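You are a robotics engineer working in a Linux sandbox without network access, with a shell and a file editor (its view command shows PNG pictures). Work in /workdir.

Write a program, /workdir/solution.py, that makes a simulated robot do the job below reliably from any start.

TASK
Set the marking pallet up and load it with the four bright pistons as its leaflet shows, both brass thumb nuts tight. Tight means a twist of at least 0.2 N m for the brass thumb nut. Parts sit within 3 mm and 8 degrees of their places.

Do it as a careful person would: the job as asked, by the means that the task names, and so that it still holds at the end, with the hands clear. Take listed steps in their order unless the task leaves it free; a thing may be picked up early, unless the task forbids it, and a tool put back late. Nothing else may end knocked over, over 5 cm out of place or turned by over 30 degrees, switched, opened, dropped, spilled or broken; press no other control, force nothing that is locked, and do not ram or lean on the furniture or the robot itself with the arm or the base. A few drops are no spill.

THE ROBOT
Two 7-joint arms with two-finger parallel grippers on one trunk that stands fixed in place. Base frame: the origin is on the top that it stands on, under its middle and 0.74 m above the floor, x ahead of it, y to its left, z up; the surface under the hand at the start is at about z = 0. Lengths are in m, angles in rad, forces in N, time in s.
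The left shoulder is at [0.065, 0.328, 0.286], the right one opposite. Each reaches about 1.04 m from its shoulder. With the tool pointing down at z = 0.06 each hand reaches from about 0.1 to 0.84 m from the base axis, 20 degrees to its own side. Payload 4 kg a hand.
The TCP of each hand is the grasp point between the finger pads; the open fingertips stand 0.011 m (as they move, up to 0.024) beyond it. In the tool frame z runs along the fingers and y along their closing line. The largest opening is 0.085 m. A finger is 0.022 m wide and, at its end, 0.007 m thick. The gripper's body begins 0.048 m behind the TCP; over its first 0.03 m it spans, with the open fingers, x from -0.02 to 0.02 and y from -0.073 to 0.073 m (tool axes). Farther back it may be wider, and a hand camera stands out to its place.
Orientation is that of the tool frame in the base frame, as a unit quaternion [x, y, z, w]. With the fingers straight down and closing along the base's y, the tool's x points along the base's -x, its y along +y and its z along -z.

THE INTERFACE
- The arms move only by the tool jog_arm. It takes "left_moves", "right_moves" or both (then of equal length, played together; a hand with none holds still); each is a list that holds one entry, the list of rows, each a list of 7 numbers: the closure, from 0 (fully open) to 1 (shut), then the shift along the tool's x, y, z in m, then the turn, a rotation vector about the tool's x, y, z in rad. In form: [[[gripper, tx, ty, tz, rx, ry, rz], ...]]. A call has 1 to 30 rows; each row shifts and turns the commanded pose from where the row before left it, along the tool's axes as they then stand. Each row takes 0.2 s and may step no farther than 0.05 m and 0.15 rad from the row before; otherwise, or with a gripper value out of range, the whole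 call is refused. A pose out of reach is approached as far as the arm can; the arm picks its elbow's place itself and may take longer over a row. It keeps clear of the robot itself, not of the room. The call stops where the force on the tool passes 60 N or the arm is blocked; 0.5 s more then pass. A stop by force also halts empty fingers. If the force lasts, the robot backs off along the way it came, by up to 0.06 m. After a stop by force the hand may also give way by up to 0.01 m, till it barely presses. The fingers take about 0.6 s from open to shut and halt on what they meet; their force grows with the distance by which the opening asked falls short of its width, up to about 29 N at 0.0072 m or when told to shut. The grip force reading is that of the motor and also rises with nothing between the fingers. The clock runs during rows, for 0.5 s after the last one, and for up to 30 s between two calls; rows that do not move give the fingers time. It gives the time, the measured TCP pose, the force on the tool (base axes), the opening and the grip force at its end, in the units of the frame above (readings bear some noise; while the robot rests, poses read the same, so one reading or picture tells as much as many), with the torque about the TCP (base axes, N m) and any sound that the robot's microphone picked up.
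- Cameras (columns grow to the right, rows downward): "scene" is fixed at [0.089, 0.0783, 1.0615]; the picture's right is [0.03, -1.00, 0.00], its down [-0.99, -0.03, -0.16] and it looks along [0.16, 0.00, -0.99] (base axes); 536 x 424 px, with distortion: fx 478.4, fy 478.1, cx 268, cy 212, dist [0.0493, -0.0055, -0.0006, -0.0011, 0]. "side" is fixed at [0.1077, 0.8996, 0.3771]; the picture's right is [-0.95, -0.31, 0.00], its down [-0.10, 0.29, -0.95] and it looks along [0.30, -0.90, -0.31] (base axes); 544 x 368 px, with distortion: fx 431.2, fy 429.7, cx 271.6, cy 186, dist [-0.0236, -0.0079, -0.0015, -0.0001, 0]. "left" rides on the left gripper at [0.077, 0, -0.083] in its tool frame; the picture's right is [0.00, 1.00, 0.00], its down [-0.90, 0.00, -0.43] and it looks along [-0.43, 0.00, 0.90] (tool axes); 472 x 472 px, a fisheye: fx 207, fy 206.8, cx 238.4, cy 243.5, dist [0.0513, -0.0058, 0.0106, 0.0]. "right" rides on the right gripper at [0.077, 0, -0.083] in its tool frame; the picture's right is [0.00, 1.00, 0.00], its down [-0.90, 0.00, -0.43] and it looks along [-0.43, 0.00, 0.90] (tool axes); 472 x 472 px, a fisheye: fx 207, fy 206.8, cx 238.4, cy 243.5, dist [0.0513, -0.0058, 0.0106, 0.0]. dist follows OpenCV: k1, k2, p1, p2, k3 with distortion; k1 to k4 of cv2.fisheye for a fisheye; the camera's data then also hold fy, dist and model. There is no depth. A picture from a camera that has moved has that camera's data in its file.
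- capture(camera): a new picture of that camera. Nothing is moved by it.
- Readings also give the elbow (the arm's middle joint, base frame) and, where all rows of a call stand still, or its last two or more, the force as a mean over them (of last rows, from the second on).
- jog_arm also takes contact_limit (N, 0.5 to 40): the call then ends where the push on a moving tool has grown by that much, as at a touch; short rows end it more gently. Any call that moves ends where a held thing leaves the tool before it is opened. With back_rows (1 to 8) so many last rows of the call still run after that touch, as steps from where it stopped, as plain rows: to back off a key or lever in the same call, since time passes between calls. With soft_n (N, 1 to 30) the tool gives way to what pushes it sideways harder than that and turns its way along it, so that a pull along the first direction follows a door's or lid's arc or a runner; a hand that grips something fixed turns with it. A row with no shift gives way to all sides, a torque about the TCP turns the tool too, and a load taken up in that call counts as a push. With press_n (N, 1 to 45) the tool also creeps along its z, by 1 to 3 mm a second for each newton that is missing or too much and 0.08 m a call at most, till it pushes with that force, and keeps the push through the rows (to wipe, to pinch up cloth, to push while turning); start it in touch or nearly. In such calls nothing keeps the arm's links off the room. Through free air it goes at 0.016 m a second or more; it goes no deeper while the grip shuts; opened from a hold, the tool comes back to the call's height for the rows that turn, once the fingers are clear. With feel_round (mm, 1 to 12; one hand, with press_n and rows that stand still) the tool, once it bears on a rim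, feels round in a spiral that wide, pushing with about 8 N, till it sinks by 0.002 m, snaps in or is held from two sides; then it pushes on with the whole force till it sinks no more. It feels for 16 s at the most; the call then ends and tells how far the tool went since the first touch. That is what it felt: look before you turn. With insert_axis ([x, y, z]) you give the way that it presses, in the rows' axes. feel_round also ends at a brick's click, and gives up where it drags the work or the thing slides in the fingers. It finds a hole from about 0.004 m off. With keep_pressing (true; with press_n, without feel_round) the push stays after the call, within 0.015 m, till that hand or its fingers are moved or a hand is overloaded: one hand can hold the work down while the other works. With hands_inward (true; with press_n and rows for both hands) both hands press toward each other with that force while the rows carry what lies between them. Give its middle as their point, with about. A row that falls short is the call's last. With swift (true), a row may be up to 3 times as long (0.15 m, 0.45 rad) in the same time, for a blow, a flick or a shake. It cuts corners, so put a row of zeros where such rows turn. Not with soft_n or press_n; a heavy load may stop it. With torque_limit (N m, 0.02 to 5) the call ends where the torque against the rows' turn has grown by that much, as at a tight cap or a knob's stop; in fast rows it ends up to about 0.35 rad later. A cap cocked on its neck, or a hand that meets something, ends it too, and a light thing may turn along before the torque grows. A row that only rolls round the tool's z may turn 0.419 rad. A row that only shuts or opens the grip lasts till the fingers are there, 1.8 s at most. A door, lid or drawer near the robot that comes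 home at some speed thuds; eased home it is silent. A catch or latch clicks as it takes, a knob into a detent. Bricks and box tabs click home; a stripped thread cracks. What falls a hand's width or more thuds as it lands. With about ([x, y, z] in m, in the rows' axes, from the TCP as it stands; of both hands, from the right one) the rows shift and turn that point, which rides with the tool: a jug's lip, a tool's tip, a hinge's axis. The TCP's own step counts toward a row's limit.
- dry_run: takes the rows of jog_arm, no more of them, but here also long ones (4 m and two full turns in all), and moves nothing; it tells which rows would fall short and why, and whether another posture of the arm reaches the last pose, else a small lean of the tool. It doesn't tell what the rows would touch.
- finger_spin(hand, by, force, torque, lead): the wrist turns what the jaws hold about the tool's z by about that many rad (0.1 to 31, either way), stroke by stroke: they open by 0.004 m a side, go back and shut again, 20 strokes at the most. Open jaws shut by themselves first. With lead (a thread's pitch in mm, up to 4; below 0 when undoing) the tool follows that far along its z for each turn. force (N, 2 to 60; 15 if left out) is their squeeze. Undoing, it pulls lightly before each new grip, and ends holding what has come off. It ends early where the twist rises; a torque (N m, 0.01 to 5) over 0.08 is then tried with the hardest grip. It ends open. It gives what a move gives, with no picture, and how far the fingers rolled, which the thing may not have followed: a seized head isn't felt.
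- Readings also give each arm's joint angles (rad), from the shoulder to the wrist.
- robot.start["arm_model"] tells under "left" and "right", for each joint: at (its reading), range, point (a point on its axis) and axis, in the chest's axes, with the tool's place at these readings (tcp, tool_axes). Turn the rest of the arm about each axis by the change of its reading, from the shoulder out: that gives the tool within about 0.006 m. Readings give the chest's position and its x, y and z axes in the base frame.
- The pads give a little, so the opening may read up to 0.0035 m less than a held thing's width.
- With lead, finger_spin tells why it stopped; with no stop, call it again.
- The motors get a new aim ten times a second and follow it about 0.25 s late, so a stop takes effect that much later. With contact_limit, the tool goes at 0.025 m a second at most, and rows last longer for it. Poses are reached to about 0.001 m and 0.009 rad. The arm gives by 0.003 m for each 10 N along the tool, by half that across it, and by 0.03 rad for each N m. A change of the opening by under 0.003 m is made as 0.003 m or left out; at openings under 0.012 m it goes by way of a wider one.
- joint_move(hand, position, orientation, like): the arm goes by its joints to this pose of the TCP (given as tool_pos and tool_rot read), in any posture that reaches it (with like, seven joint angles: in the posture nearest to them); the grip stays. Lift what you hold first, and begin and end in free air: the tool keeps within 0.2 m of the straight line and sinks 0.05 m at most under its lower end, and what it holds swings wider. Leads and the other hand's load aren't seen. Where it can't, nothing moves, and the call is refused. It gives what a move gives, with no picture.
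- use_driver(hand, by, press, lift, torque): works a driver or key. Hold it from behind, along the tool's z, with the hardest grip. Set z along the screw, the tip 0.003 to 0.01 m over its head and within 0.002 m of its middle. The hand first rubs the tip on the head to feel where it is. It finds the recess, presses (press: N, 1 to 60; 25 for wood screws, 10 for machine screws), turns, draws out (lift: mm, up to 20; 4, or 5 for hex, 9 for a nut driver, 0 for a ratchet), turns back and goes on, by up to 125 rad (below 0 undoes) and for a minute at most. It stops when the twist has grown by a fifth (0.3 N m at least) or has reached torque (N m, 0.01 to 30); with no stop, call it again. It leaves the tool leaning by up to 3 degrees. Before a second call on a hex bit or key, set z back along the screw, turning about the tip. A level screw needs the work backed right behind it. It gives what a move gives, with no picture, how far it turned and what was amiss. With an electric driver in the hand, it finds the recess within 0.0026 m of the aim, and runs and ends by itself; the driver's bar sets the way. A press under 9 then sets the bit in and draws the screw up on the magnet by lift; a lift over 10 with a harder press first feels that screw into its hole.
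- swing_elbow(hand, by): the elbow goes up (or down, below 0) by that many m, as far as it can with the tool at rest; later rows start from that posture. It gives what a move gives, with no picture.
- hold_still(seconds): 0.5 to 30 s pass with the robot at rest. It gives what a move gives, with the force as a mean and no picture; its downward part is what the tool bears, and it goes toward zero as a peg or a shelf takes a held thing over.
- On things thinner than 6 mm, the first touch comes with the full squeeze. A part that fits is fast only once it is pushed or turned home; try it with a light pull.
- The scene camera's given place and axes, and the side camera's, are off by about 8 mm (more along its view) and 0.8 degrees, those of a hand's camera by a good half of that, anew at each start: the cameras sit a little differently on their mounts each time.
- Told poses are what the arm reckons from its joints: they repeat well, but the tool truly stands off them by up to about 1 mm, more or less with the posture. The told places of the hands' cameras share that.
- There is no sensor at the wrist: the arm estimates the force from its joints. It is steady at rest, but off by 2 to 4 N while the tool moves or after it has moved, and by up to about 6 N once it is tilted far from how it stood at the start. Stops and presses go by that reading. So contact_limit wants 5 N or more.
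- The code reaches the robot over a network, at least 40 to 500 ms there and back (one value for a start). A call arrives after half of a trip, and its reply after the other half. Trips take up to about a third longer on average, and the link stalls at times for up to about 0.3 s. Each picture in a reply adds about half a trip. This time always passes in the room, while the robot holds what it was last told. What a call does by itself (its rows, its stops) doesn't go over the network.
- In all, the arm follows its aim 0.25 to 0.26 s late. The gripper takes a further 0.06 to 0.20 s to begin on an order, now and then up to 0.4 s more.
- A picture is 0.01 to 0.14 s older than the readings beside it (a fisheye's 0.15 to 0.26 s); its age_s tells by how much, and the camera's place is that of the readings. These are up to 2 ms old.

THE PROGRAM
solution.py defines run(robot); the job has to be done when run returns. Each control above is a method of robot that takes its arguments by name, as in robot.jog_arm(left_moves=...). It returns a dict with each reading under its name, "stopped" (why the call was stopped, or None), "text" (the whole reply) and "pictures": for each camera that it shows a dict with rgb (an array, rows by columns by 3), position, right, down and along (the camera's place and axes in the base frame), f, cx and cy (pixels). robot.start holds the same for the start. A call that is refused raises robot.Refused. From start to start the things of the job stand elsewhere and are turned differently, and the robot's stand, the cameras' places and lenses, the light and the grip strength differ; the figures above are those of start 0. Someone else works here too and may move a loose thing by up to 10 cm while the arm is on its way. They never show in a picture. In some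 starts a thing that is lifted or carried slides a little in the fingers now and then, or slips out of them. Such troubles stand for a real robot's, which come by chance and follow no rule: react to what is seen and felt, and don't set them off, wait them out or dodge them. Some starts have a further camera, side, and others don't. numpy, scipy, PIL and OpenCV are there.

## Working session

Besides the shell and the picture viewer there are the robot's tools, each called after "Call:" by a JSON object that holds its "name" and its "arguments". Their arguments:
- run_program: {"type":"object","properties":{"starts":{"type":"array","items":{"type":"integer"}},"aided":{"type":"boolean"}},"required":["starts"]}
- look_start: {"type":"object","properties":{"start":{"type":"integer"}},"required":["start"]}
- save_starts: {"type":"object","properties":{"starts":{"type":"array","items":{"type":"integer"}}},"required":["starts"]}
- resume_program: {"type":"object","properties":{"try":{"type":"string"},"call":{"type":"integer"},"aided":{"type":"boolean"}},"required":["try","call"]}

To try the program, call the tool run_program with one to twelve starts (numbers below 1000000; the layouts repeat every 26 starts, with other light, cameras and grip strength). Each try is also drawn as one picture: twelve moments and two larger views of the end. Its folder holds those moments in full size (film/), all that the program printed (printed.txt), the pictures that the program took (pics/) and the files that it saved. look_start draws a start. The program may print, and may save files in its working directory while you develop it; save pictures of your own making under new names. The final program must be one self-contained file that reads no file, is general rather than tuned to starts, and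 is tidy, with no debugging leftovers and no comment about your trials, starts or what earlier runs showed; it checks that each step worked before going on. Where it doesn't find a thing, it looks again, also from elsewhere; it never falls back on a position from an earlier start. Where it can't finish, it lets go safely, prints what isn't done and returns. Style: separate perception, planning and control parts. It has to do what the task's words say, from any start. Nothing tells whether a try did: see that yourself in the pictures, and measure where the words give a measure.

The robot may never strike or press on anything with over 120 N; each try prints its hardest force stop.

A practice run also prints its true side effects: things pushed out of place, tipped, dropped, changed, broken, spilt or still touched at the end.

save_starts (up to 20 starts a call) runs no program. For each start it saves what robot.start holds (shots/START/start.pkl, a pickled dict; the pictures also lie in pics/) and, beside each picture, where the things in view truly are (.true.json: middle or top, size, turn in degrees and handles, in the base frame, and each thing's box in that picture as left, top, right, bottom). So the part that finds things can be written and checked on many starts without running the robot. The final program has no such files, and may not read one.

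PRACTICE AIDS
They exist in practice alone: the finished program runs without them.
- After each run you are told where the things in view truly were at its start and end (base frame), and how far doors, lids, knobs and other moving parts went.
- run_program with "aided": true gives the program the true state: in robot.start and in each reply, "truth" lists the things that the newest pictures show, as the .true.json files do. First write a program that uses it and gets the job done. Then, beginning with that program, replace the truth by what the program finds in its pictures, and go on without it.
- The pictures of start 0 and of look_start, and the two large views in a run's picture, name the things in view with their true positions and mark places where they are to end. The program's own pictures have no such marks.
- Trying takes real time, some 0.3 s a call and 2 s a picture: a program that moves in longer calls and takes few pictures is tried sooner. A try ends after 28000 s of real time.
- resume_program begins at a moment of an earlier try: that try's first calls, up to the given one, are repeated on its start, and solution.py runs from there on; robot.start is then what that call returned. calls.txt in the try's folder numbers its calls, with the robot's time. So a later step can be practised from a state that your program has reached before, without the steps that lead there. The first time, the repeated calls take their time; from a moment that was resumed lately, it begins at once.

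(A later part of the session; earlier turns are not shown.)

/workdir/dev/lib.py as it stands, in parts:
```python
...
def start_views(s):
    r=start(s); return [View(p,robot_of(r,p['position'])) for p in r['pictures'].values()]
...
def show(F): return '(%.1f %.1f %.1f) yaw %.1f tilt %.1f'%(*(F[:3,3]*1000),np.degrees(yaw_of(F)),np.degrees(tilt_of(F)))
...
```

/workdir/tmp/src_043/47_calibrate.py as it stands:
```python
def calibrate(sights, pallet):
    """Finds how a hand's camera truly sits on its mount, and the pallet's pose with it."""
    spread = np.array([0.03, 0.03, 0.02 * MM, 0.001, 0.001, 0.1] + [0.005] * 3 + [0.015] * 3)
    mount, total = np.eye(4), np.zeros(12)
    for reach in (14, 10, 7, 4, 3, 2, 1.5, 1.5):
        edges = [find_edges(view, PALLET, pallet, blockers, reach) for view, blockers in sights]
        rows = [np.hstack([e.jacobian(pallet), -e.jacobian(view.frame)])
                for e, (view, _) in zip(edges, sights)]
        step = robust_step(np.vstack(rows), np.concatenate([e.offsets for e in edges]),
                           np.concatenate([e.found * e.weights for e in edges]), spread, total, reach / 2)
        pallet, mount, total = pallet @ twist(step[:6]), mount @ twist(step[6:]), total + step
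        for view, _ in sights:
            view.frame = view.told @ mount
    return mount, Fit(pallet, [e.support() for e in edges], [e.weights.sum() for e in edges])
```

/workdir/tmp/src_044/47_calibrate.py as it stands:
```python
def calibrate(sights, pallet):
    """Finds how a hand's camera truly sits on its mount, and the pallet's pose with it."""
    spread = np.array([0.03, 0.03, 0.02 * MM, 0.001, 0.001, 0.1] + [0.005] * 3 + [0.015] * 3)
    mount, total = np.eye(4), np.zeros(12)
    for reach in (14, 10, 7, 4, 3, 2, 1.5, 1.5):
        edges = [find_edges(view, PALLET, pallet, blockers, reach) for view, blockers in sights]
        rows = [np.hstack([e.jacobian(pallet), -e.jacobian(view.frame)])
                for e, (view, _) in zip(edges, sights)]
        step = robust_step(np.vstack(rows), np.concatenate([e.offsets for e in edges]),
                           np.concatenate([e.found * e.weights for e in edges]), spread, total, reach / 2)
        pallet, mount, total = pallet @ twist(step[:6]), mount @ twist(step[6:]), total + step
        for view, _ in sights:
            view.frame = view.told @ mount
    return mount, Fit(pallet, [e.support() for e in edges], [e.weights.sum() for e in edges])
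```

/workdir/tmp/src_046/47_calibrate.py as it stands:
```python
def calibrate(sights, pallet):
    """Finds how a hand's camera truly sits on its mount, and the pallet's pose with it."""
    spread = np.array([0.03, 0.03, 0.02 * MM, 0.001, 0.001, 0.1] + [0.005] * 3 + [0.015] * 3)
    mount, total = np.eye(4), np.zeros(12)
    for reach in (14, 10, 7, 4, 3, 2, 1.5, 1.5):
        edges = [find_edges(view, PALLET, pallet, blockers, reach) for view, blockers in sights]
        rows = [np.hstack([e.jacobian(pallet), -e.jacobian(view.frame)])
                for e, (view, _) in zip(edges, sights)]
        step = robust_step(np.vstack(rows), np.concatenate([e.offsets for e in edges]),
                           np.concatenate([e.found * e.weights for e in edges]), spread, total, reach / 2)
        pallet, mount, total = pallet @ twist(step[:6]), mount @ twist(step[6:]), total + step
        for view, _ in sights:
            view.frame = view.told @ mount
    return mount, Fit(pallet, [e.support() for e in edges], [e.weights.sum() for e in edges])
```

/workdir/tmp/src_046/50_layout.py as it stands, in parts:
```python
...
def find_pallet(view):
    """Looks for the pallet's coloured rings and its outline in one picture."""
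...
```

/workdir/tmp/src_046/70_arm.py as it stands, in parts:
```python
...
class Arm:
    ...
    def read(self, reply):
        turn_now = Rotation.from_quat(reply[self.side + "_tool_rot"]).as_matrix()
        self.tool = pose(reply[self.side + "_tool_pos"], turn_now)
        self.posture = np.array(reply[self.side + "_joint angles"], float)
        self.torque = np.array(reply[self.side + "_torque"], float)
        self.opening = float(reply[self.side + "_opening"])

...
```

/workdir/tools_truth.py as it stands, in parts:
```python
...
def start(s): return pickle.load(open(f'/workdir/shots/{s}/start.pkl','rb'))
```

View /workdir/runs/046_start315/film.png

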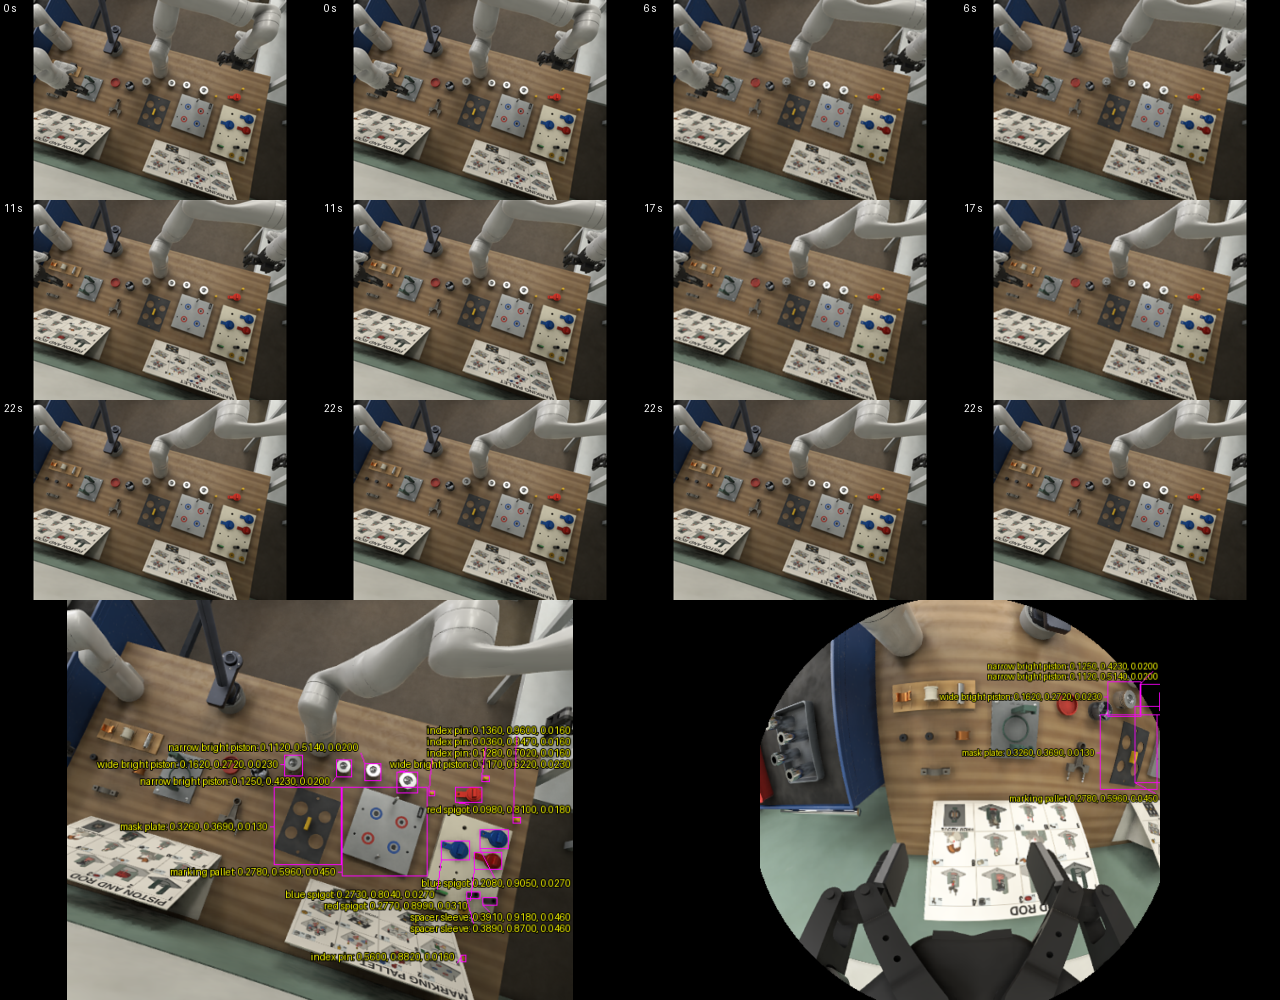

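```bash
cd /workdir && python3 -c "
from PIL import Image
import glob
fs=['000_scene','000_left','000_right','000_side','011_scene','013_left','012_right','014_side']
im=Image.new('RGB',(4*544,2*472))
for i,f in enumerate(fs):
    im.paste(Image.open(f'runs/046_start315/pics/{f}.png'),((i%4)*544,(i//4)*472))
im.save('tmp/m315.png')
"; grep -n "def find_pallet" -A75 src/*.py | cut -d- -f3- | cut -c1-150; grep -n "def read_layout" -A45 src/*.py | cut -d- -f3-; ls src dev; cat runs/046_start315/pics/000_scene.json
```

```text
src/50_layout.py:59:def find_pallet(view):
    """Looks for the pallet's coloured rings and its outline in one picture."""
    probes = [(signed_plan([view], "grey", PALLET_TOP), rectangle(0.095, 0.09, 0.06), 0.25),
              (signed_plan([view], "grey", PALLET_TOP), rectangle(0.118, 0.112, 0.06), -0.15)]
    for colour, seats in SEATS.items():
        rings = [circle(0.0155, np.array([x, y, 0]) * MM, Z, 1)[0][::2, :2] for x, y in seats]
        probes.append((plan_of([view], colour, PALLET_TOP)[0], np.vstack(rings), 0.5))
    _, frame = peak_of(*stamp(probes, np.radians(np.arange(0, 180, 4))), PALLET_TOP)
    return fit_board(PALLET, frame, [(view, view.blockers)], (10, 10, 8, 1, 1, 5))


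def fit_board(model, frame, sights, spread):
    """Fits the pallet or the kit board both ways round; only the key's socket tells them apart."""
    twins = [frame, frame @ flat_pose(0, 0, 0, np.pi)]
    fits = [fit_edges(model, twin, sights, spread, (6, 4, 3, 2, 1.5)) for twin in twins]
    return max(fits, key=lambda fit: fit.support + 0.3 * fit_edges(
        Model(model.paints[1:2]), fit.frame, sights, (1, 1, 0, 0, 0, 0), (2,)).support)


def find_kit(views, pallet):
    plan = signed_plan(views, "paper", KIT_TOP)
    cells = np.stack(np.broadcast_arrays(GRID_X[:, None], GRID_Y, 0.01), axis=-1)
    plan[PALLET.solid[:1].moved(pallet).distance(cells) < 0.005] = -1
    probes = [(plan, rectangle(0.088, 0.135, 0.04), 0.4), (plan, rectangle(0.04, 0.08, 0.06), 0.2),
              (plan, rectangle(0.108, 0.155, 0.04), -0.4)]
    score, frame = peak_of(*stamp(probes, np.radians(np.arange(0, 180, 3))), KIT_TOP)
    sights = [(view, view.blockers) for view in views if view.trust == 1]
    if score < 0.45:
        return None
    return fit_board(KIT, frame, sights, (8, 8, 0, 0, 0, 3)).frame if sights else frame


def find_leaflets(views):
    """The leaflets stand at the bench's far side, leaning back, and face the robot."""
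    probes = []
    for up in (0.012, 0.08, 0.15, 0.22, 0.29):
        x, _, z = apply(LEAFLET_SLOPE, up * Z)
        plan = signed_plan(views, "paper", z)
        probes += [(plan, np.array([(x, -0.2), (x, 0.2)]), 0.05), (plan, np.array([(x, -0.222), (x, 0.222)]), -0.05)]
    across = np.linspace(-0.2, 0.2, 9)
    for up, weight in ((0.008, 0.2), (-0.012, -0.2), (0.304, 0.05), (0.325, -0.05)):
        x, _, z = apply(LEAFLET_SLOPE, up * Z)
        probes.append((signed_plan(views, "paper", z), np.stack(np.broadcast_arrays(x, across), -1), weight))
    score, yaws = stamp(probes, np.radians(np.arange(-24, 25, 2)))
    score[GRID_X < 0.35] = 0
    sights, leaflets = [(view, view.blockers) for view in views if view.trust == 1], []
    while len(leaflets) < 2:
        match, frame = peak_of(score, yaws, 0.0)
        if match < 0.42:
            break
        if sights:
            frame = fit_edges(LEAFLET, frame, sights, (8, 8, 0, 0, 0, 2), (5, 3, 2)).frame
        leaflets.append(frame)
        score[:, np.abs(GRID_Y - frame[1, 3]) < 0.42] = 0
    return leaflets


def find_bench_end(views, beyond):
    """The y of the bench's left end: the longest line past a given y where the wood gives out."""
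    wood, seen = plan_of(views, "wood", 0.0)
    step = (wood[:, :-4] - wood[:, 4:]) * (seen[:, :-4] & seen[:, 4:])
    score = ndimage.uniform_filter1d(step.sum(axis=0), 3) * (GRID_Y[2:-2] > beyond)
    return GRID_Y[2:-2][np.argmax(score)] if score.max() * CELL > 0.1 else None
src/58_scene.py:13:    def read_layout(self, views):
        """Finds the things that stay where they are; what a picture doesn't show is kept."""
        if self.pallet is None:
            fits = [find_pallet(view) for view in views]
            fit = max(fits, key=lambda f: f.support * min(1, f.counts[0] / 400))
            if fit.support < 0.6 or fit.counts[0] < 300:
                return
            self.pallet = levelled(fit.frame)
        kit = find_kit(views, self.pallet)
        self.kit = self.kit if kit is None else kit
        self.leaflets = find_leaflets(views) or self.leaflets
        beyond = (self.pallet if self.kit is None else self.kit)[1, 3] + 0.08
        self.bench_end = find_bench_end(views, beyond) or self.bench_end or beyond

    def middle(self):
        """The middle of the work place."""
        return np.mean([frame[:3, 3] for _, frame in self.boards()], axis=0)

    def expect_change(self, point, kind):
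        """Notes that things near a point may no longer lie as they were seen, and that a kind may have fallen."""
        self.changed, self.epoch, self.leads = np.array(point) * [1, 1, 0], len(self.views), []
        self.upset.add(kind)

    def boards(self):
        return [(model, frame) for model, frame in ((PALLET, self.pallet), (KIT, self.kit)) if frame is not None]

    def furniture(self):
        things = self.boards() + [(LEAFLET, frame) for frame in self.leaflets]
        return joined(model.solid.moved(frame) for model, frame in things)

    def sockets_and_studs(self):
        return joined(solid.moved(frame) for model, frame in self.boards() for _, solid in model.paints[1:])

    def room(self):
        """The bench top, the wall behind the leaflets, and what lies unseen beyond both ends of the work place."""
        wall, end = min([frame[0, 3] for frame in self.leaflets], default=0.55) / MM + 190, self.bench_end / MM
        return (block((-1500, 1500), (-2000, 2000), (-200, 0)) + block((wall, 1500), (-2000, 2000), (0, 2000))
                + block((-900, 50), (end, 2000), (0, 2000)) + self.stands()
                + block((170, 1500), (-2000, end - WORK_LENGTH / MM - 60), (0, 160)))

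    def stands(self):
        return joined(LEAFLET_STAND.moved(frame) for frame in self.leaflets)

    def obstacles(self, but=None):
        return self.room() + self.furniture() + self.clutter + self.solids(but)

dev:
arm0.py
base.py
blem.py
bore.py
brief.sh
callno.py
collect.py
cover.py
dr.sh
drop.py
drop2.py
e1.py
e2.py
e3.py
e4.py
e5.py
feel.py
hooks.py
insp.py
kin.py
letgo.py
lib.py
log.sh
mask.py
mot.py
only.py
pal.py
pic.py
pins.py
plan.py
pstat.py
refusals.py
replay.py
resurvey.py
rs.py
seatedbench.py
slips.py
stats.py
sub.py
top.py
vac.py
view.py
views.py
why.py

src:
00_head.py
10_geometry.py
15_solid.py
20_chain.py
25_hand.py
30_parts.py
40_camera.py
45_fit.py
47_calibrate.py
50_layout.py
55_detect.py
56_ground.py
58_scene.py
60_space.py
65_planner.py
70_arm.py
75_scout.py
80_handler.py
90_job.py
{"position": [0.5055, 0.4945, 1.1689], "right": [-0.2887, 0.9574, 0.0], "down": [0.9328, 0.2813, -0.2252], "along": [-0.2157, -0.065, -0.9743], "f": 405.3, "cx": 268.0, "cy": 212.0, "fy": 405.0, "dist": [0.0493, -0.0055, -0.0006, -0.0011, 0], "model": "radial", "age_s": 0.069}
```

View /workdir/tmp/m315.png

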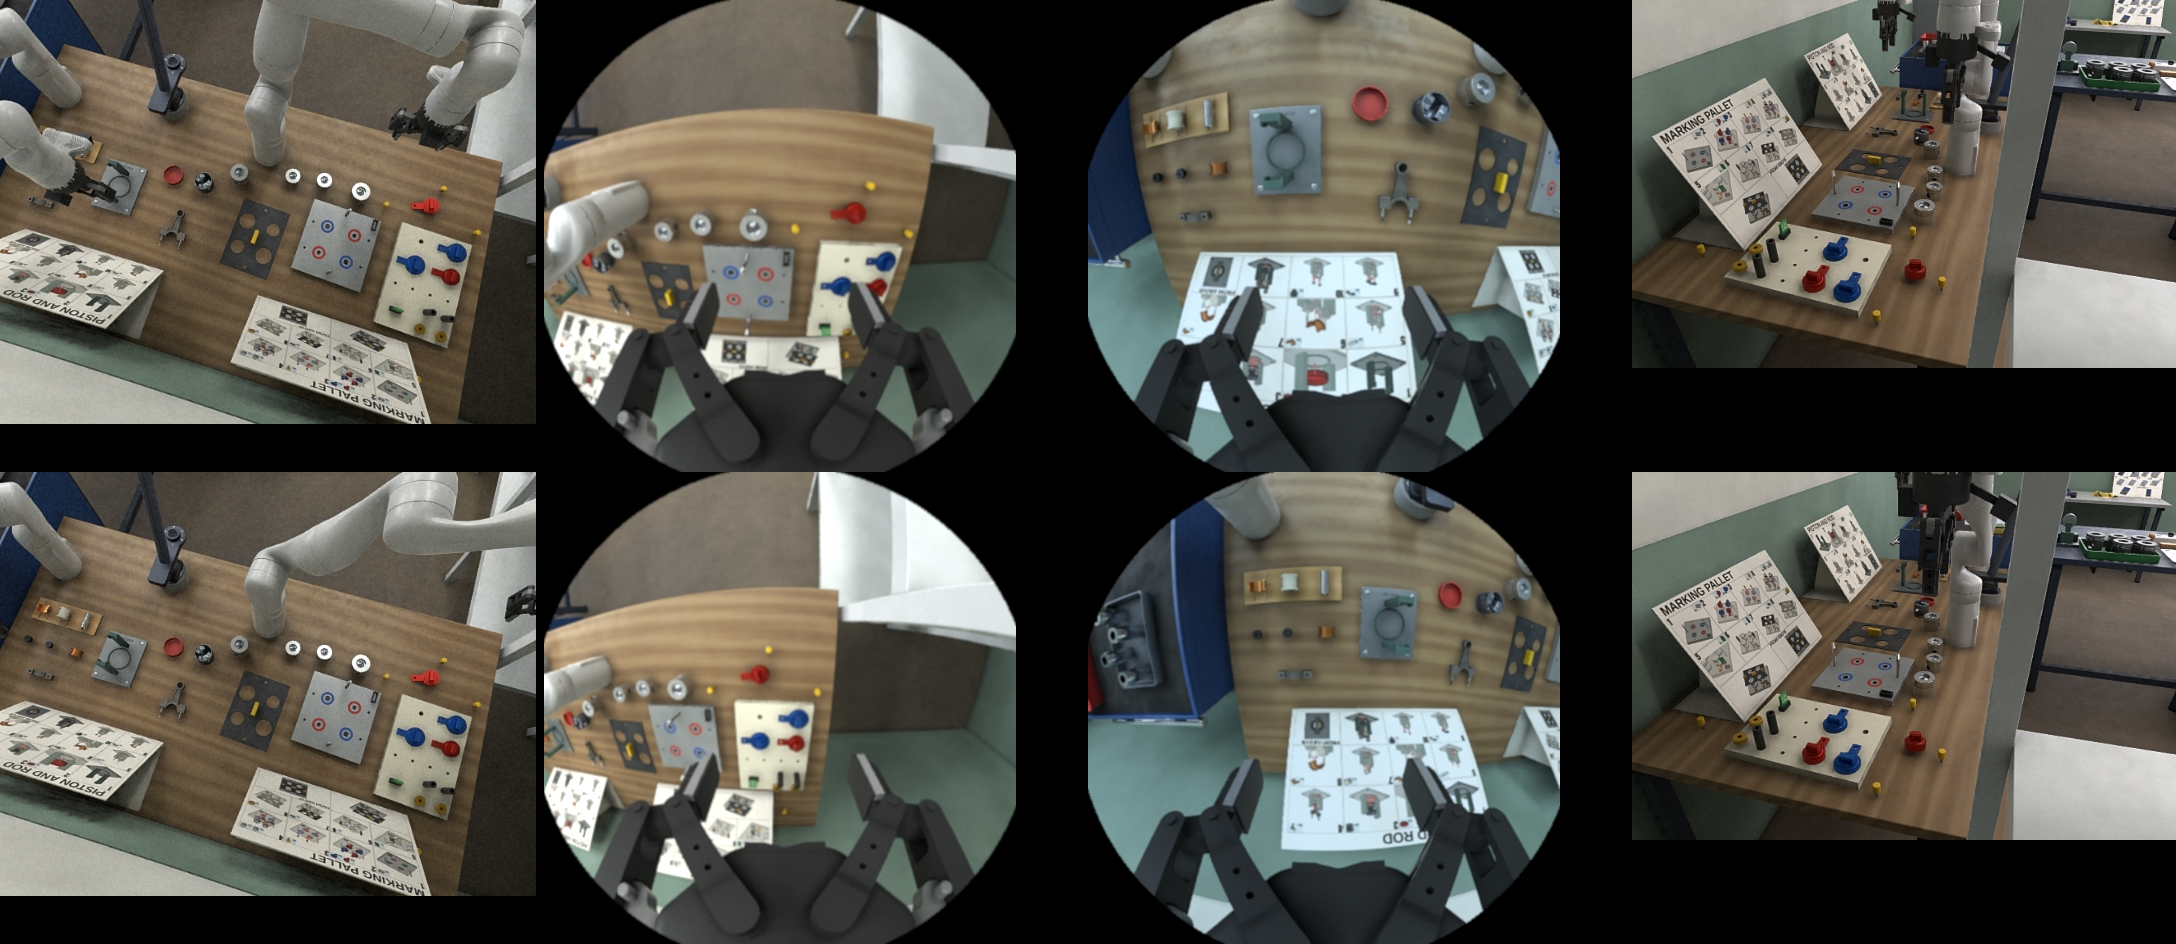

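```bash
cd /workdir && cat dev/lib.py | head -70; sed -n 1,58p src/50_layout.py; cat src/45_fit.py; ls shots | wc -l
```

```text
import glob,pickle,sys,json,time
sys.path.insert(0,"/workdir"); from tools_truth import truth,start
for f in sorted(glob.glob('/workdir/src/*.py')): exec(compile(open(f).read(),f,'exec'))
np.set_printoptions(precision=3,suppress=True,linewidth=200)
def rec(f):
    d=pickle.load(open(f,'rb')); v=View(d['pic'],robot_of(d['r'],eye=d['pic']['position'])); v.tool=d['T']; v.op=d['op']; v.hand=hand_solid(d['op']).moved(d['T']); v.r=d['r']; return v
S0=start(0); CH={s:Chain(S0['arm_model'][s],S0['chest position']) for s in('left','right')}
def robot_of(r,eye):
    out=stand_solid(CH.values())
    for s in CH:
        T=pose(r[s+'_tool_pos'],Rotation.from_quat(r[s+'_tool_rot']).as_matrix())
        out+=arm_solid(CH[s],np.array(r[s+'_joint angles']))+(hand_solid(r[s+'_opening'])+fittings()).moved(T)
    return out[out.distances(np.array(eye,float))>.012]
def start_views(s):
    r=start(s); return [View(p,robot_of(r,p['position'])) for p in r['pictures'].values()]
def crop(v,c,half,n=450,gamma=1):
    uv=v.project(c); h=half/v.pixel_size(c); s=n/(2*h)
    M=np.array([[s,0,n/2-s*uv[0]],[0,s,n/2-s*uv[1]]])
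    im=cv2.warpAffine(v.bytes.astype(np.float32) if hasattr(v,"bytes") else v.rgb,M,(n,n),flags=cv2.INTER_CUBIC)
    return (255*np.clip(im/255,0,1)**gamma).astype(np.uint8)[...,::-1].copy(),M
def overlay(v,model,F,blockers,half=None,n=450,gamma=.7,c=None):
    im,M=crop(v,apply(F,model.middle) if c is None else c,half or norm(model.hull-model.middle).max()*1.15,n,gamma)
    e=find_edges(v,model,F,blockers,1.5)
    for p,h,t in zip(v.project(e.points)@M[:,:2].T+M[:,2],e.hits(),e.weights>.5):
        cv2.circle(im,(int(p[0]*8),int(p[1]*8)),12 if t else 8,((0,255,0) if t else (255,255,0)) if h>.5 else (255,0,255),-1,cv2.LINE_AA,3)
    return im
def grid(ims,cols):
    ims=list(ims)
    while len(ims)%cols: ims.append(np.zeros_like(ims[0]))
    return np.vstack([np.hstack(ims[i:i+cols]) for i in range(0,len(ims),cols)])
def show(F): return '(%.1f %.1f %.1f) yaw %.1f tilt %.1f'%(*(F[:3,3]*1000),np.degrees(yaw_of(F)),np.degrees(tilt_of(F)))
def dims(make,x0,obs,free=None,rounds=4,spread=(3,3,3,3,3,10),prior=2.0):
    """obs: list of [frame, sights, spread?]; refine the sizes x and all frames"""
    x=np.array(x0,float); free=list(range(len(x))) if free is None else free
    for it in range(rounds):
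        m=make(x); rows=[];res=[];W=[]; sp=[np.full(len(free),prior)]
        for k,o in enumerate(obs):
            s=o[2] if len(o)>2 else spread
            o[0]=fit_edges(m,o[0],o[1],s,(2,1.5) if it else (4,3,2,1.5)).frame
            sp.append(np.r_[np.array(s[:3])*MM,np.radians(s[3:])]+1e-7)
            for v,b in o[1]:
                e=find_edges(v,m,o[0],b,2 if it<2 else 1.5)
                if not len(e.points): continue
                J=np.zeros((len(e.points),len(free)+6*len(obs))); J[:,len(free)+6*k:len(free)+6*k+6]=e.jacobian(pose(apply(o[0],m.middle)))
                from scipy.spatial import cKDTree
                eye=apply(inverse(o[0]),v.eye)
                allp=lambda m:np.vstack([m.creases[0],m.solid.flanks(eye,m.spacing)[0]]+[k.points for k in m.marks])
                P0=allp(m); idx=cKDTree(P0).query(apply(inverse(o[0]),e.points))[1]
                for j,i in enumerate(free):
                    for h in (1e-4,-1e-4):
                        y=x.copy(); y[i]+=h; P1=allp(make(y))
                        if len(P1)==len(P0): J[:,j]=(((P1-P0)[idx]@o[0][:3,:3].T)*e.slopes).sum(1)/h; break
                rows.append(J);res.append(e.offsets);W.append(e.found)
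        sp=np.concatenate(sp); J=np.vstack(rows); r=np.concatenate(res); W=np.concatenate(W)
        st=robust_step(J,r,W,sp,0*sp,.8 if it<2 else .5); x[free]+=st[:len(free)]
        for k,o in enumerate(obs):
            A=pose(apply(o[0],m.middle)); o[0]=A@twist(st[len(free)+6*k:len(free)+6*k+6])@inverse(A)@o[0]
    sd=np.sqrt(np.diag(np.linalg.inv((J.T*W/.25)@J+np.diag(sp**-2.))))[:len(free)]
    print('dims',np.round(x,2),'\n  sd',np.round(sd,2),'res',np.median(np.abs(r-J@st)[W>.5]).round(3)); return x
NAMES={'blue spigot':BLUE_SPIGOT,'red spigot':RED_SPIGOT,'index pin':PIN,'wide bright piston':WIDE_PISTON,'narrow bright piston':NARROW_PISTON,'spacer sleeve':SLEEVE,'mask plate':MASK}
def bbox_centre(p):
    h=p.kind.model.hull; return apply(p.frame,(h.min(0)+h.max(0))/2)
def compare(parts,things):
    things=[t for t in things if t['name'] in NAMES]; used=set()
    for p in sorted(parts,key=lambda p:p.kind.name):
        c=bbox_centre(p); m=[(norm(c-t['centre']),i) for i,t in enumerate(things) if NAMES[t['name']] is p.kind]
        txt=''
        if m:
            d,i=min(m); t=things[i]
            if d<.03:
# ======================================================================================
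# Perception: the bench, the pallet, the kit board and the leaflets
# ======================================================================================

CELL = 0.005
GRID_X, GRID_Y = np.arange(-0.25, 0.95, CELL), np.arange(-0.9, 1.3, CELL)


def plan_of(views, layer, height):
    """A colour layer as seen from above at one height, and how well each cell was seen."""
    cells = np.stack(np.broadcast_arrays(GRID_X[:, None], GRID_Y, height), axis=-1)
    total, weight = np.zeros((2,) + cells.shape[:2], np.float32)
    for view in views:
        pixels = view.project(cells)
        drop = unit(view.eye - cells)[..., 2]
        share = view.sample(view.unblocked(), pixels) * ramp(drop, 0.1, 0.6) * view.trust
        share *= (2 * MM / np.maximum(view.pixel_size(cells), MM)) ** 2
        total += share * view.sample(view.layer(layer), pixels)
        weight += share
    return total / (weight + 1e-6), weight > 0.03


def stamp(probes, yaws):
    """How well a pattern of (plan, points, weight) probes matches at each cell, and at which yaw."""
    best = np.full((len(GRID_X), len(GRID_Y)), -np.inf, np.float32)
    best_yaw, rim = np.zeros_like(best), 64
    padded = [np.pad(plan * np.float32(weight / len(points)), rim) for plan, points, weight in probes]
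    for yaw in yaws:
        score = np.zeros_like(best)
        for plan, (_, points, _) in zip(padded, probes):
            for i, j in np.round(points @ turn(Z, yaw)[:2, :2].T / CELL).astype(int) + rim:
                score += plan[i:i + score.shape[0], j:j + score.shape[1]]
        best_yaw[score > best] = yaw
        best = np.maximum(best, score)
    return best, best_yaw


def peak_of(score, yaws, height):
    i, j = np.unravel_index(np.argmax(score), score.shape)
    return score[i, j], flat_pose(GRID_X[i], GRID_Y[j], height, float(yaws[i, j]))


def signed_plan(views, layer, height):
    """1 where the colour is, -1 where it is not, and 0 where nothing was seen."""
    plan, seen = plan_of(views, layer, height)
    return (2 * plan - 1) * seen


def rectangle(half_x, half_y, spacing):
    corners = np.array([(half_x, half_y), (-half_x, half_y), (-half_x, -half_y), (half_x, -half_y)])
    return np.vstack([line(a, b, spacing)[0] for a, b in zip(corners, np.roll(corners, 1, axis=0))])


def levelled(frame):
    """A pose of the pallet, laid flat on the bench."""
    return flat_pose(*frame[:2, 3], PALLET_TOP, yaw_of(frame))


# ======================================================================================
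# Perception: fitting models to the edges in pictures
# ======================================================================================

CREASE, ANY_EDGE = -2, -1


@dataclass
class Edges:
    """Edges of a model as found in one picture."""

    points: np.ndarray
    slopes: np.ndarray
    offsets: np.ndarray
    found: np.ndarray
    weights: np.ndarray

    def jacobian(self, anchor):
        """Pixels that each edge moves per shift along and turn about the anchor's axes."""
        lever = np.cross(self.points - anchor[:3, 3], self.slopes)
        return np.hstack([self.slopes @ anchor[:3, :3], lever @ anchor[:3, :3]])

    def hits(self):
        return self.found * np.exp(-0.5 * (self.offsets / 0.9) ** 2)

    def support(self):
        return np.sum(self.hits() * self.weights) / (self.weights.sum() + 1)


def visible_edges(view, model, frame, blockers):
    """The model's edge points in sight, their normals, and which colour layer falls across each.

    Edges that are seen nearly end on are thinned out, for their points crowd together in the picture.
    """
    eye = apply(inverse(frame), view.eye)
    points, tangents = (np.concatenate(p) for p in zip(model.creases, model.solid.flanks(eye, model.spacing)))
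    side_on = norm(np.cross(tangents, unit(points - eye))) > 0.5 * (np.arange(len(points)) * 0.618 % 1)
    points, tangents = points[side_on], tangents[side_on]
    normals = unit(np.cross(tangents, points - eye))
    probe = 1.5 * normals * (norm(points - eye) / view.focal[0])[:, None]
    layers = np.full(len(points), CREASE)
    for colour, solid in model.paints[::-1]:
        if colour:
            on_it = np.abs(solid.distance(points)) < 0.05 * MM
            behind, ahead = (np.isfinite(solid.entry(eye, points + s * probe)) for s in (-1, 1))
            outline = on_it & (behind != ahead)
            normals[outline & ahead] *= -1
            layers[outline] = LAYERS.index(colour)
    for mark in model.marks:
        facing = unit(eye - mark.points) @ mark.normal > 0.3
        outward = np.cross(mark.tangents, mark.normal)[facing] * mark.sign
        across = unit(np.cross(mark.tangents, mark.points - eye))[facing]
        across *= np.sign(np.sum(across * outward, axis=1))[:, None]
        points, normals = np.vstack([points, mark.points[facing]]), np.vstack([normals, across])
        layers = np.append(layers, np.full(len(across), LAYERS.index(mark.layer) if mark.layer else ANY_EDGE))
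    free = model.solid.grown(-0.02 * MM).entry(eye, points) > 1
    points, normals, layers = apply(frame, points[free]), normals[free] @ frame[:3, :3].T, layers[free]
    size = view.pixel_size(points)[:, None]
    free = view.sees(points)
    for side in (-1.5, 1.5):
        free &= blockers.entry(view.eye, points + side * size * normals) > 1
    return points[free], normals[free], layers[free]


def find_edges(view, model, frame, blockers, reach):
    """Searches across each of the model's edges, as far as reach pixels, for the real one.

    An edge with the wrong colour behind it counts less but still counts, for gloss and shade hide colours.
    """
    points, normals, layers = visible_edges(view, model, frame, blockers)
    if not len(points):
        return Edges(points, normals, *np.zeros((3, 0)))
    pixels = view.project(points)
    along = unit(view.project(points + 1e-5 * np.cross(normals, unit(points - view.eye))) - pixels)
    across = along[:, ::-1] * [1, -1]
    scale = np.sum((view.project(points + 1e-5 * normals) - pixels) * across, axis=1) / 1e-5
    across *= np.sign(scale)[:, None]
    steps = np.arange(-math.ceil(reach * 3) - 4, math.ceil(reach * 3) + 5) / 3
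    track = pixels[:, None] + steps[:, None] * across[:, None]
    colour = sum(view.sample(view.layer("rgb"), track + s * along[:, None], cv2.INTER_CUBIC) for s in (-0.7, 0.7))
    contrast = norm(colour[:, 5:-1] - colour[:, 1:-5]) / 2
    gate = np.full(contrast.shape, 1.0)
    for index in set(layers[layers >= 0]):
        level = view.sample(view.layer(LAYERS[index]), track[layers == index])
        gate[layers == index] = np.clip((level[:, :-6] - level[:, 6:]) / 0.25, 0.3, 1)
    steps = steps[3:-3]
    left, peak, right = contrast[:, :-2], contrast[:, 1:-1], contrast[:, 2:]
    strength = np.where((peak >= left) & (peak > right), peak * gate[:, 1:-1], 0)
    best = np.argmax(np.sqrt(strength) * np.exp(-0.5 * (steps[1:-1] / reach) ** 2), axis=1)
    left, peak, right, strength, gate = (v[np.arange(len(best)), best]
                                         for v in (left, peak, right, strength, gate[:, 1:-1]))
    offsets = steps[best + 1] + np.clip((left - right) / (left - 2 * peak + right - 1e-6), -1, 1) / 6
    dimness = np.clip(200 / (colour.mean(axis=(1, 2)) + 1), 1, 1.8)
    found = ramp(strength * dimness, 5, 17) * (0.65 + 0.35 * gate)
    return Edges(points, normals * np.abs(scale)[:, None], offsets, found, np.where(layers == CREASE, 0.35, 1))


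def robust_step(jacobian, offsets, weights, spread, pull, scale):
    """The step that best explains the offsets, against a prior that pulls it back to -pull."""
    step = np.zeros(len(spread))
    for width in (2 * scale, scale, scale, scale):
        share = weights / (1 + ((offsets - jacobian @ step) / width) ** 2) ** 2 / EDGE_NOISE ** 2
        information = (jacobian.T * share) @ jacobian + np.diag(spread ** -2.0)
        step = np.linalg.solve(information, jacobian.T @ (share * offsets) - pull / spread ** 2)
    return step


def twist(step):
    return pose(step[:3], rotation(step[3:]))


@dataclass
class Fit:
    """A pose found from edges; for each picture, the share that agree and how many were in sight."""

    frame: np.ndarray
    supports: list
    counts: list

    @property
    def support(self):
        return np.dot(self.supports, self.counts) / (sum(self.counts) + 1e-9)


def fit_edges(model, frame, sights, spread, reaches=(3, 2, 1.5, 1.5), axes=None):
    """Moves a model till its edges lie on those of some pictures, given with what blocks them.

    spread is the prior's standard deviation (mm and degrees) along and about the given axes; each
    round searches as many pixels as its reach, and with no round the pose is only judged.
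    """
    spread = np.concatenate([np.array(spread[:3]) * MM, np.radians(spread[3:])]) + 1e-7
    anchor = pose(apply(frame, model.middle), np.eye(3) if axes is None else axes)
    total = np.zeros(6)
    edges = [] if reaches else [find_edges(view, model, frame, blockers, 1.5) for view, blockers in sights]
    for reach in reaches:
        edges = [find_edges(view, model, frame, blockers, reach) for view, blockers in sights]
        weights = np.concatenate([e.found * e.weights for e in edges])
        step = robust_step(np.vstack([e.jacobian(anchor) for e in edges]),
                           np.concatenate([e.offsets for e in edges]), weights, spread, total, reach / 2)
        frame = anchor @ twist(step) @ inverse(anchor) @ frame
        for e in edges:
            e.offsets -= e.jacobian(anchor) @ step
        anchor[:3, 3] = apply(frame, model.middle)
        total += step
    return Fit(frame, [e.support() for e in edges], [e.weights.sum() for e in edges])
26
```

```bash
cd /workdir && cat src/40_camera.py; cat dev/pal.py; sed -n 1,60p src/75_scout.py
```

```text
# ======================================================================================
# Perception: cameras and colours
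# ======================================================================================

BRIGHT = ("red", "blue", "yellow", "green")
LAYERS = BRIGHT + ("grey", "silver", "shade", "slate", "dark", "wood", "paper")
EDGE_NOISE, KEPT = 0.5, 10


def ramp(value, low, high):
    return np.clip((value - low) / (high - low), 0, 1)


@functools.lru_cache(maxsize=None)
def image_circle(shape, centre):
    rows, columns = np.indices(shape)
    return (np.hypot(columns - centre[0], rows - centre[1]) <= min(shape) / 2 + 3).astype(np.float32)


class View:
    """One picture with its camera's place and lens; what is worked out from it is kept only for a while."""

    def __init__(self, picture, blockers):
        self.blockers, self.trust = blockers, 0.2
        self.bytes = np.array(picture["rgb"], np.uint8)
        left, _, right = np.linalg.svd(
            np.array([picture["right"], picture["down"], picture["along"]], float).T)
        self.told = pose(picture["position"], left @ right)
        self.frame = self.told
        self.focal = np.array([picture["f"], picture.get("fy", picture["f"])], float)
        self.centre = np.array([picture["cx"], picture["cy"]], float)
        self.dist = np.zeros(5)
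        self.dist[:len(picture.get("dist", []))] = picture.get("dist", [])
        self.fisheye = picture.get("model") == "fisheye"
        shape = self.bytes.shape[:2]
        self.valid = image_circle(shape, tuple(self.centre)) if self.fisheye else np.ones(shape, np.float32)

    @property
    def eye(self):
        return self.frame[:3, 3]

    def lens(self, local):
        """Pixels of points that are given in the camera's axes."""
        x, y, z = np.moveaxis(local, -1, 0)
        k = self.dist
        if self.fisheye:
            radius = np.hypot(x, y) + 1e-12
            angle = np.arctan2(radius, z)
            t = angle * angle
            scale = angle * (1 + t * (k[0] + t * (k[1] + t * (k[2] + t * k[3])))) / radius
            a, b = x * scale, y * scale
        else:
            z = np.maximum(z, 1e-3)
            x, y = np.clip(x / z, -1.5, 1.5), np.clip(y / z, -1.5, 1.5)
            t = x * x + y * y
            scale = 1 + t * (k[0] + t * (k[1] + t * k[4]))
            a = x * scale + 2 * k[2] * x * y + k[3] * (t + 2 * x * x)
            b = y * scale + k[2] * (t + 2 * y * y) + 2 * k[3] * x * y
        return np.stack([a, b], axis=-1) * self.focal + self.centre

    def project(self, points):
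        return self.lens((np.asarray(points, float) - self.eye) @ self.frame[:3, :3])

    def rays(self, pixels):
        seen = (np.asarray(pixels, float) - self.centre) / self.focal
        guess = seen.copy()
        for _ in range(12):
            if self.fisheye:
                angle = norm(guess)[..., None]
                local = np.concatenate([unit(guess) * np.sin(angle), np.cos(angle)], axis=-1)
            else:
                local = unit(np.concatenate([guess, np.ones_like(guess[..., :1])], axis=-1))
            guess = guess + 0.7 * (seen - (self.lens(local) - self.centre) / self.focal)
        return local @ self.frame[:3, :3].T

    def pixel_size(self, point):
        return norm(np.asarray(point) - self.eye) / self.focal[0]

    @staticmethod
    def sample(image, pixels, method=cv2.INTER_LINEAR):
        pixels = np.asarray(pixels, np.float32)
        flat = pixels.reshape(-1, 2)
        width = min(len(flat), 4096)
        if not width:
            return np.zeros(pixels.shape[:-1] + image.shape[2:], image.dtype)
        padded = np.resize(flat, (-(-len(flat) // width), width, 2))
        values = cv2.remap(image, padded, None, method, borderMode=cv2.BORDER_CONSTANT)
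        values = values.reshape((-1,) + image.shape[2:])[:len(flat)]
        return values.reshape(pixels.shape[:-1] + image.shape[2:])

    def sees(self, points):
        return self.sample(self.valid, self.project(points)) > 0.99

    def covered_by(self, solid):
        """Which pixels show a solid, with a small rim."""
        rows, columns = np.mgrid[1.5:self.valid.shape[0]:4, 1.5:self.valid.shape[1]:4]
        hit = solid.entry(self.eye, self.eye + self.rays(np.stack([columns, rows], axis=-1))) < 2
        hit = cv2.resize(hit.astype(np.float32), self.valid.shape[::-1])
        return (cv2.dilate(hit, np.ones((5, 5))) > 0.1).astype(np.float32)

    @functools.lru_cache(maxsize=KEPT)
    def unblocked(self):
        """Which pixels show the room and not the robot."""
        return self.valid * (1 - self.covered_by(self.blockers.grown(3 * MM)))

    def roughness(self):
        """How much each pixel lies amid edges."""
        light = np.log(cv2.GaussianBlur(self.layer("rgb"), (0, 0), 0.8).max(axis=-1) + 4)
        slope = np.hypot(cv2.Sobel(light, cv2.CV_32F, 1, 0), cv2.Sobel(light, cv2.CV_32F, 0, 1)) / 8
        return cv2.morphologyEx(ramp(slope, 0.015, 0.035), cv2.MORPH_CLOSE, np.ones((7, 7)))

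    def layer(self, name):
        return self.layers()[name]

    @functools.lru_cache(maxsize=KEPT)
    def layers(self):
        """How much each pixel looks like each colour; shade and slate only count as differences."""
        rgb = self.bytes.astype(np.float32)
        red, green, blue = np.moveaxis(np.log(cv2.GaussianBlur(rgb, (0, 0), 0.6) + 4), -1, 0)
        warm, gold, light = red - green, green - blue, np.maximum(np.maximum(red, green), blue)
        grey = ramp(np.abs(warm + gold), 0.34, 0.16) * ramp(np.abs(warm), 0.22, 0.1)
        wood = ramp(warm, 0.06, 0.11) * ramp(warm, 0.4, 0.3) * ramp(gold, 0.08, 0.14) * ramp(gold, 0.5, 0.4)
        lit = (wood > 0.9) & (self.valid > 0)
        light -= np.percentile(light[lit], 75) if lit.any() else light.mean()
        return {
            "rgb": rgb,
            "red": ramp(warm, 0.35, 0.75) * ramp(gold - warm, 0.1, -0.1),
            "blue": ramp(-warm - gold, 0.3, 0.7) * ramp(gold, -0.05, -0.2),
            "yellow": ramp(gold, 0.45, 0.85) * ramp(gold - warm, 0.1, 0.3) * ramp(warm, -0.2, -0.05),
            "green": ramp(np.minimum(-warm, gold), 0.12, 0.32),
            "grey": grey * ramp(light, -0.75, -0.45),
            "silver": grey * ramp(light, -0.52, -0.28),
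            "shade": -1.2 * light,
            "slate": 0.6 * grey - light,
            "dark": grey * ramp(light, -0.2, -0.5),
            "wood": wood * ramp(light, -0.75, -0.5),
            "paper": ramp(warm, 0.13, 0.08) * ramp(np.abs(gold), 0.3, 0.22) * ramp(light, -0.1, 0.15),
        }
"""pallet fits, bare model against loaded model, in the pictures where the pallet was followed"""
import sys; exec(open('/workdir/dev/views.py').read())
for run_ in sys.argv[1:]:
    with contextlib.redirect_stdout(io.StringIO()): V=views_of(run_)
    txt=open('runs/%s/printed.txt'%run_).read()
    for m in re.finditer(r'#(\d+) capture\n((?:     [hst].*\n)*)     pallet sup',txt):
        n=int(m.group(1))
        if n not in V: continue
        try: sc=scene_at(run_,n-1)
        except IndexError: continue
        v=V[n]; t=time.process_time()
        new=sc.fit_pallet(sc.loaded_pallet(),v,sc.pallet,(3,2,1.5,1.5)); t=time.process_time()-t
        bl=v.blockers+sc.solids().grown(.5*MM)
        old=fit_edges(PALLET,sc.pallet,[(v,bl)],(4,4,.4,.1,.1,2),(3,2,1.5,1.5))
        at=lambda f:((f.frame@inverse(sc.pallet))@np.r_[v.tool[:2,3],.03,1]-np.r_[v.tool[:2,3],.03,1])[:2]*1000
        print(run_,n,sc.next_kind().name.replace(' ','_'),'%.2f %d %.2f %d'%(old.support,old.counts[0],new.support,new.counts[0]),'%.2f %.2f %.2f %.2f'%(norm(at(old)),norm(at(new)),norm(at(old)-at(new)),t),flush=True)
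# ======================================================================================
# Control: getting about and looking
# ======================================================================================

CALIBRATION_VIEWS = ((0.36, 0, 0, (0, 0)), (0.25, -70, 0, (0, 22)), (0.19, -150, 0, (-12, 0)),
                     (0.25, 0, -15, (10, 0)), (0.25, 70, 0, (0, -22)))
INSPECTION_VIEWS = ((0.24, 0, 0, (0, 24)), (0.24, 0, 0, (0, -24)))
PLAIN_BORE = 0.6


class Scout:
    """Takes the arms through free space, and keeps the scene up to date from their cameras."""

    def __init__(self, robot):
        self.rig, self.scene = Rig(robot), Scene()
        self.cameras = list(robot.start["pictures"])
        self.first_views = [self.rig.view(picture) for picture in robot.start["pictures"].values()]
        self.arm = None

    def planner(self, arm, but=None):
        other = self.rig.other(arm)
        solid = self.scene.obstacles(but) + self.rig.stand + other.solid(other.rest)
        return Planner(arm.chain, solid, arm.posture)

    def reach(self, arm, posture):
        """Takes an arm to a posture by a free route; tells whether it got there."""
        for _ in range(3):
            solid = self.scene.obstacles() + self.rig.stand + self.rig.other(arm).solid()
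            route = Space(arm.chain, solid).route(arm.posture, posture, arm.balls())
            if route is not None and arm.follow(route):
                return True
            self.check_load(arm)
            if arm.tool[2, 3] < 2 * CARRY_HEIGHT:
                arm.rise(0.03, step=0.005, contact_limit=12)
            elif route is None:
                break
        return False

    def go(self, arm, posture):
        if not self.reach(arm, posture):
            raise Trouble("found no way for the arm")
        self.check_load(arm)

    def check_load(self, arm):
        if arm.has_lost_load():
            kind, arm.kind = arm.kind, None
            self.scene.expect_change(arm.tool[:3, 3], kind)
            raise Trouble(f"the {kind.name} slipped out of the fingers")

    def park(self, arm):
        if travel(arm.posture, arm.rest) > 0.1:
            self.go(arm, arm.rest)

    def employ(self, arm):
        """Clears the way for one arm, and measures its camera if that is still to do."""
        self.park(self.rig.other(arm))
        if arm.mount is None:
            self.calibrate(arm)
        self.arm = arm
```

Call:
{"name": "save_starts", "arguments": {"starts": [315]}}

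```text
shots/315: start.pkl, pics/000_scene.true.json, pics/000_right.true.json, pics/000_left.true.json, pics/000_side.true.json
```

```bash
cd /workdir && cat tools_truth.py; cat > dev/fp.py <<'EOF'
import sys; exec(open('/workdir/dev/lib.py').read())
for s in map(int,sys.argv[1:]):
    r=start(s)
    for name,v in zip(r['pictures'],start_views(s)):
        t=time.time(); f=find_pallet(v)
        print(s,name,show(f.frame),'%.2f %d'%(f.support,f.counts[0]),'%.1fs'%(time.time()-t))
EOF
python3 dev/fp.py 315; grep -n "^PALLET\b\|^PALLET =" -A14 src/30_parts.py; grep -n "def calibrate" -A60 src/47_calibrate.py; ls runs/*/pics/000_scene.png | wc -l
```

```text
import json,pickle,glob,numpy as np
def truth(s):
    out=[]
    for f in sorted(glob.glob(f'/workdir/shots/{s}/pics/*.true.json')):
        for t in json.load(open(f))['things']:
            if not any(o['name']==t['name'] and o['centre']==t['centre'] for o in out): out.append(t)
    return sorted(out,key=lambda t:t['name'])
def start(s): return pickle.load(open(f'/workdir/shots/{s}/start.pkl','rb'))
315 scene (236.0 909.6 -29.0) yaw -92.6 tilt 1.9 0.35 731 0.3s
315 right (431.7 -599.5 32.1) yaw 90.3 tilt 1.1 0.17 509 0.2s
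315 left (253.9 856.7 25.4) yaw 88.7 tilt 7.6 0.39 580 0.2s
315 side (285.7 793.3 -28.1) yaw -93.4 tilt 1.0 0.47 716 0.2s
184:PALLET, KIT = pallet_model(), kit_model()
185-LEAFLET_SLOPE = pose(4.5 * MM * Z, turn(Y, math.radians(30)))
186-LEAFLET = Model([("paper", block((0, 3), (-210, 210), (0, 312)).moved(LEAFLET_SLOPE))], spacing=10)
187-LEAFLET_STAND = block((-2, 160), (-215, 215), (-3, 315)).moved(LEAFLET_SLOPE)
188-
189-BLUE_SPIGOT = spigot("blue", 52.9, 6, 44.3, 30, 14.5, 14)
190-RED_SPIGOT = spigot("red", 44.7, 13, 37.4, 24.7, 12.1, 11)
191-PIN = Kind("index pin", Model([("yellow", rod(13.7, (0.2, 15.8))),
192-                               (None, rod(5.6, (-15, 0.2)) + rod(3, (-16, -15)))], spacing=1.0),
193-           0, by_sides(14, 0, 4, 15.5) + by_ends(-16, 16, 6, 8), places(PIN_HOLES, TAB_HEIGHT), 0.016,
194-           falls=(70, 90, 180))
195-WIDE_PISTON = piston("wide", "blue", 52, 46)
196-NARROW_PISTON = piston("narrow", "red", 44, 39)
197-KEY = Kind("key", Model([("green", block((-11.7, 11.7), (-3, 3), (0, 39.5)))]),
198-           2, by_handle(6, 23.4, 22, 37) + by_sides(23.4, 6, 1, 22, 90, cost=6.0) + by_ends(0, 39.5, 20, 6),
1:def calibrate(sights, pallet):
2-    """Finds how a hand's camera truly sits on its mount, and the pallet's pose with it."""
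3-    spread = np.array([0.03, 0.03, 0.02 * MM, 0.001, 0.001, 0.1] + [0.005] * 3 + [0.015] * 3)
4-    mount, total = np.eye(4), np.zeros(12)
5-    for reach in (14, 10, 7, 4, 3, 2, 1.5, 1.5):
6-        edges = [find_edges(view, PALLET, pallet, blockers, reach) for view, blockers in sights]
7-        rows = [np.hstack([e.jacobian(pallet), -e.jacobian(view.frame)])
8-                for e, (view, _) in zip(edges, sights)]
9-        step = robust_step(np.vstack(rows), np.concatenate([e.offsets for e in edges]),
10-                           np.concatenate([e.found * e.weights for e in edges]), spread, total, reach / 2)
11-        pallet, mount, total = pallet @ twist(step[:6]), mount @ twist(step[6:]), total + step
12-        for view, _ in sights:
13-            view.frame = view.told @ mount
14-    return mount, Fit(pallet, [e.support() for e in edges], [e.weights.sum() for e in edges])
125
```

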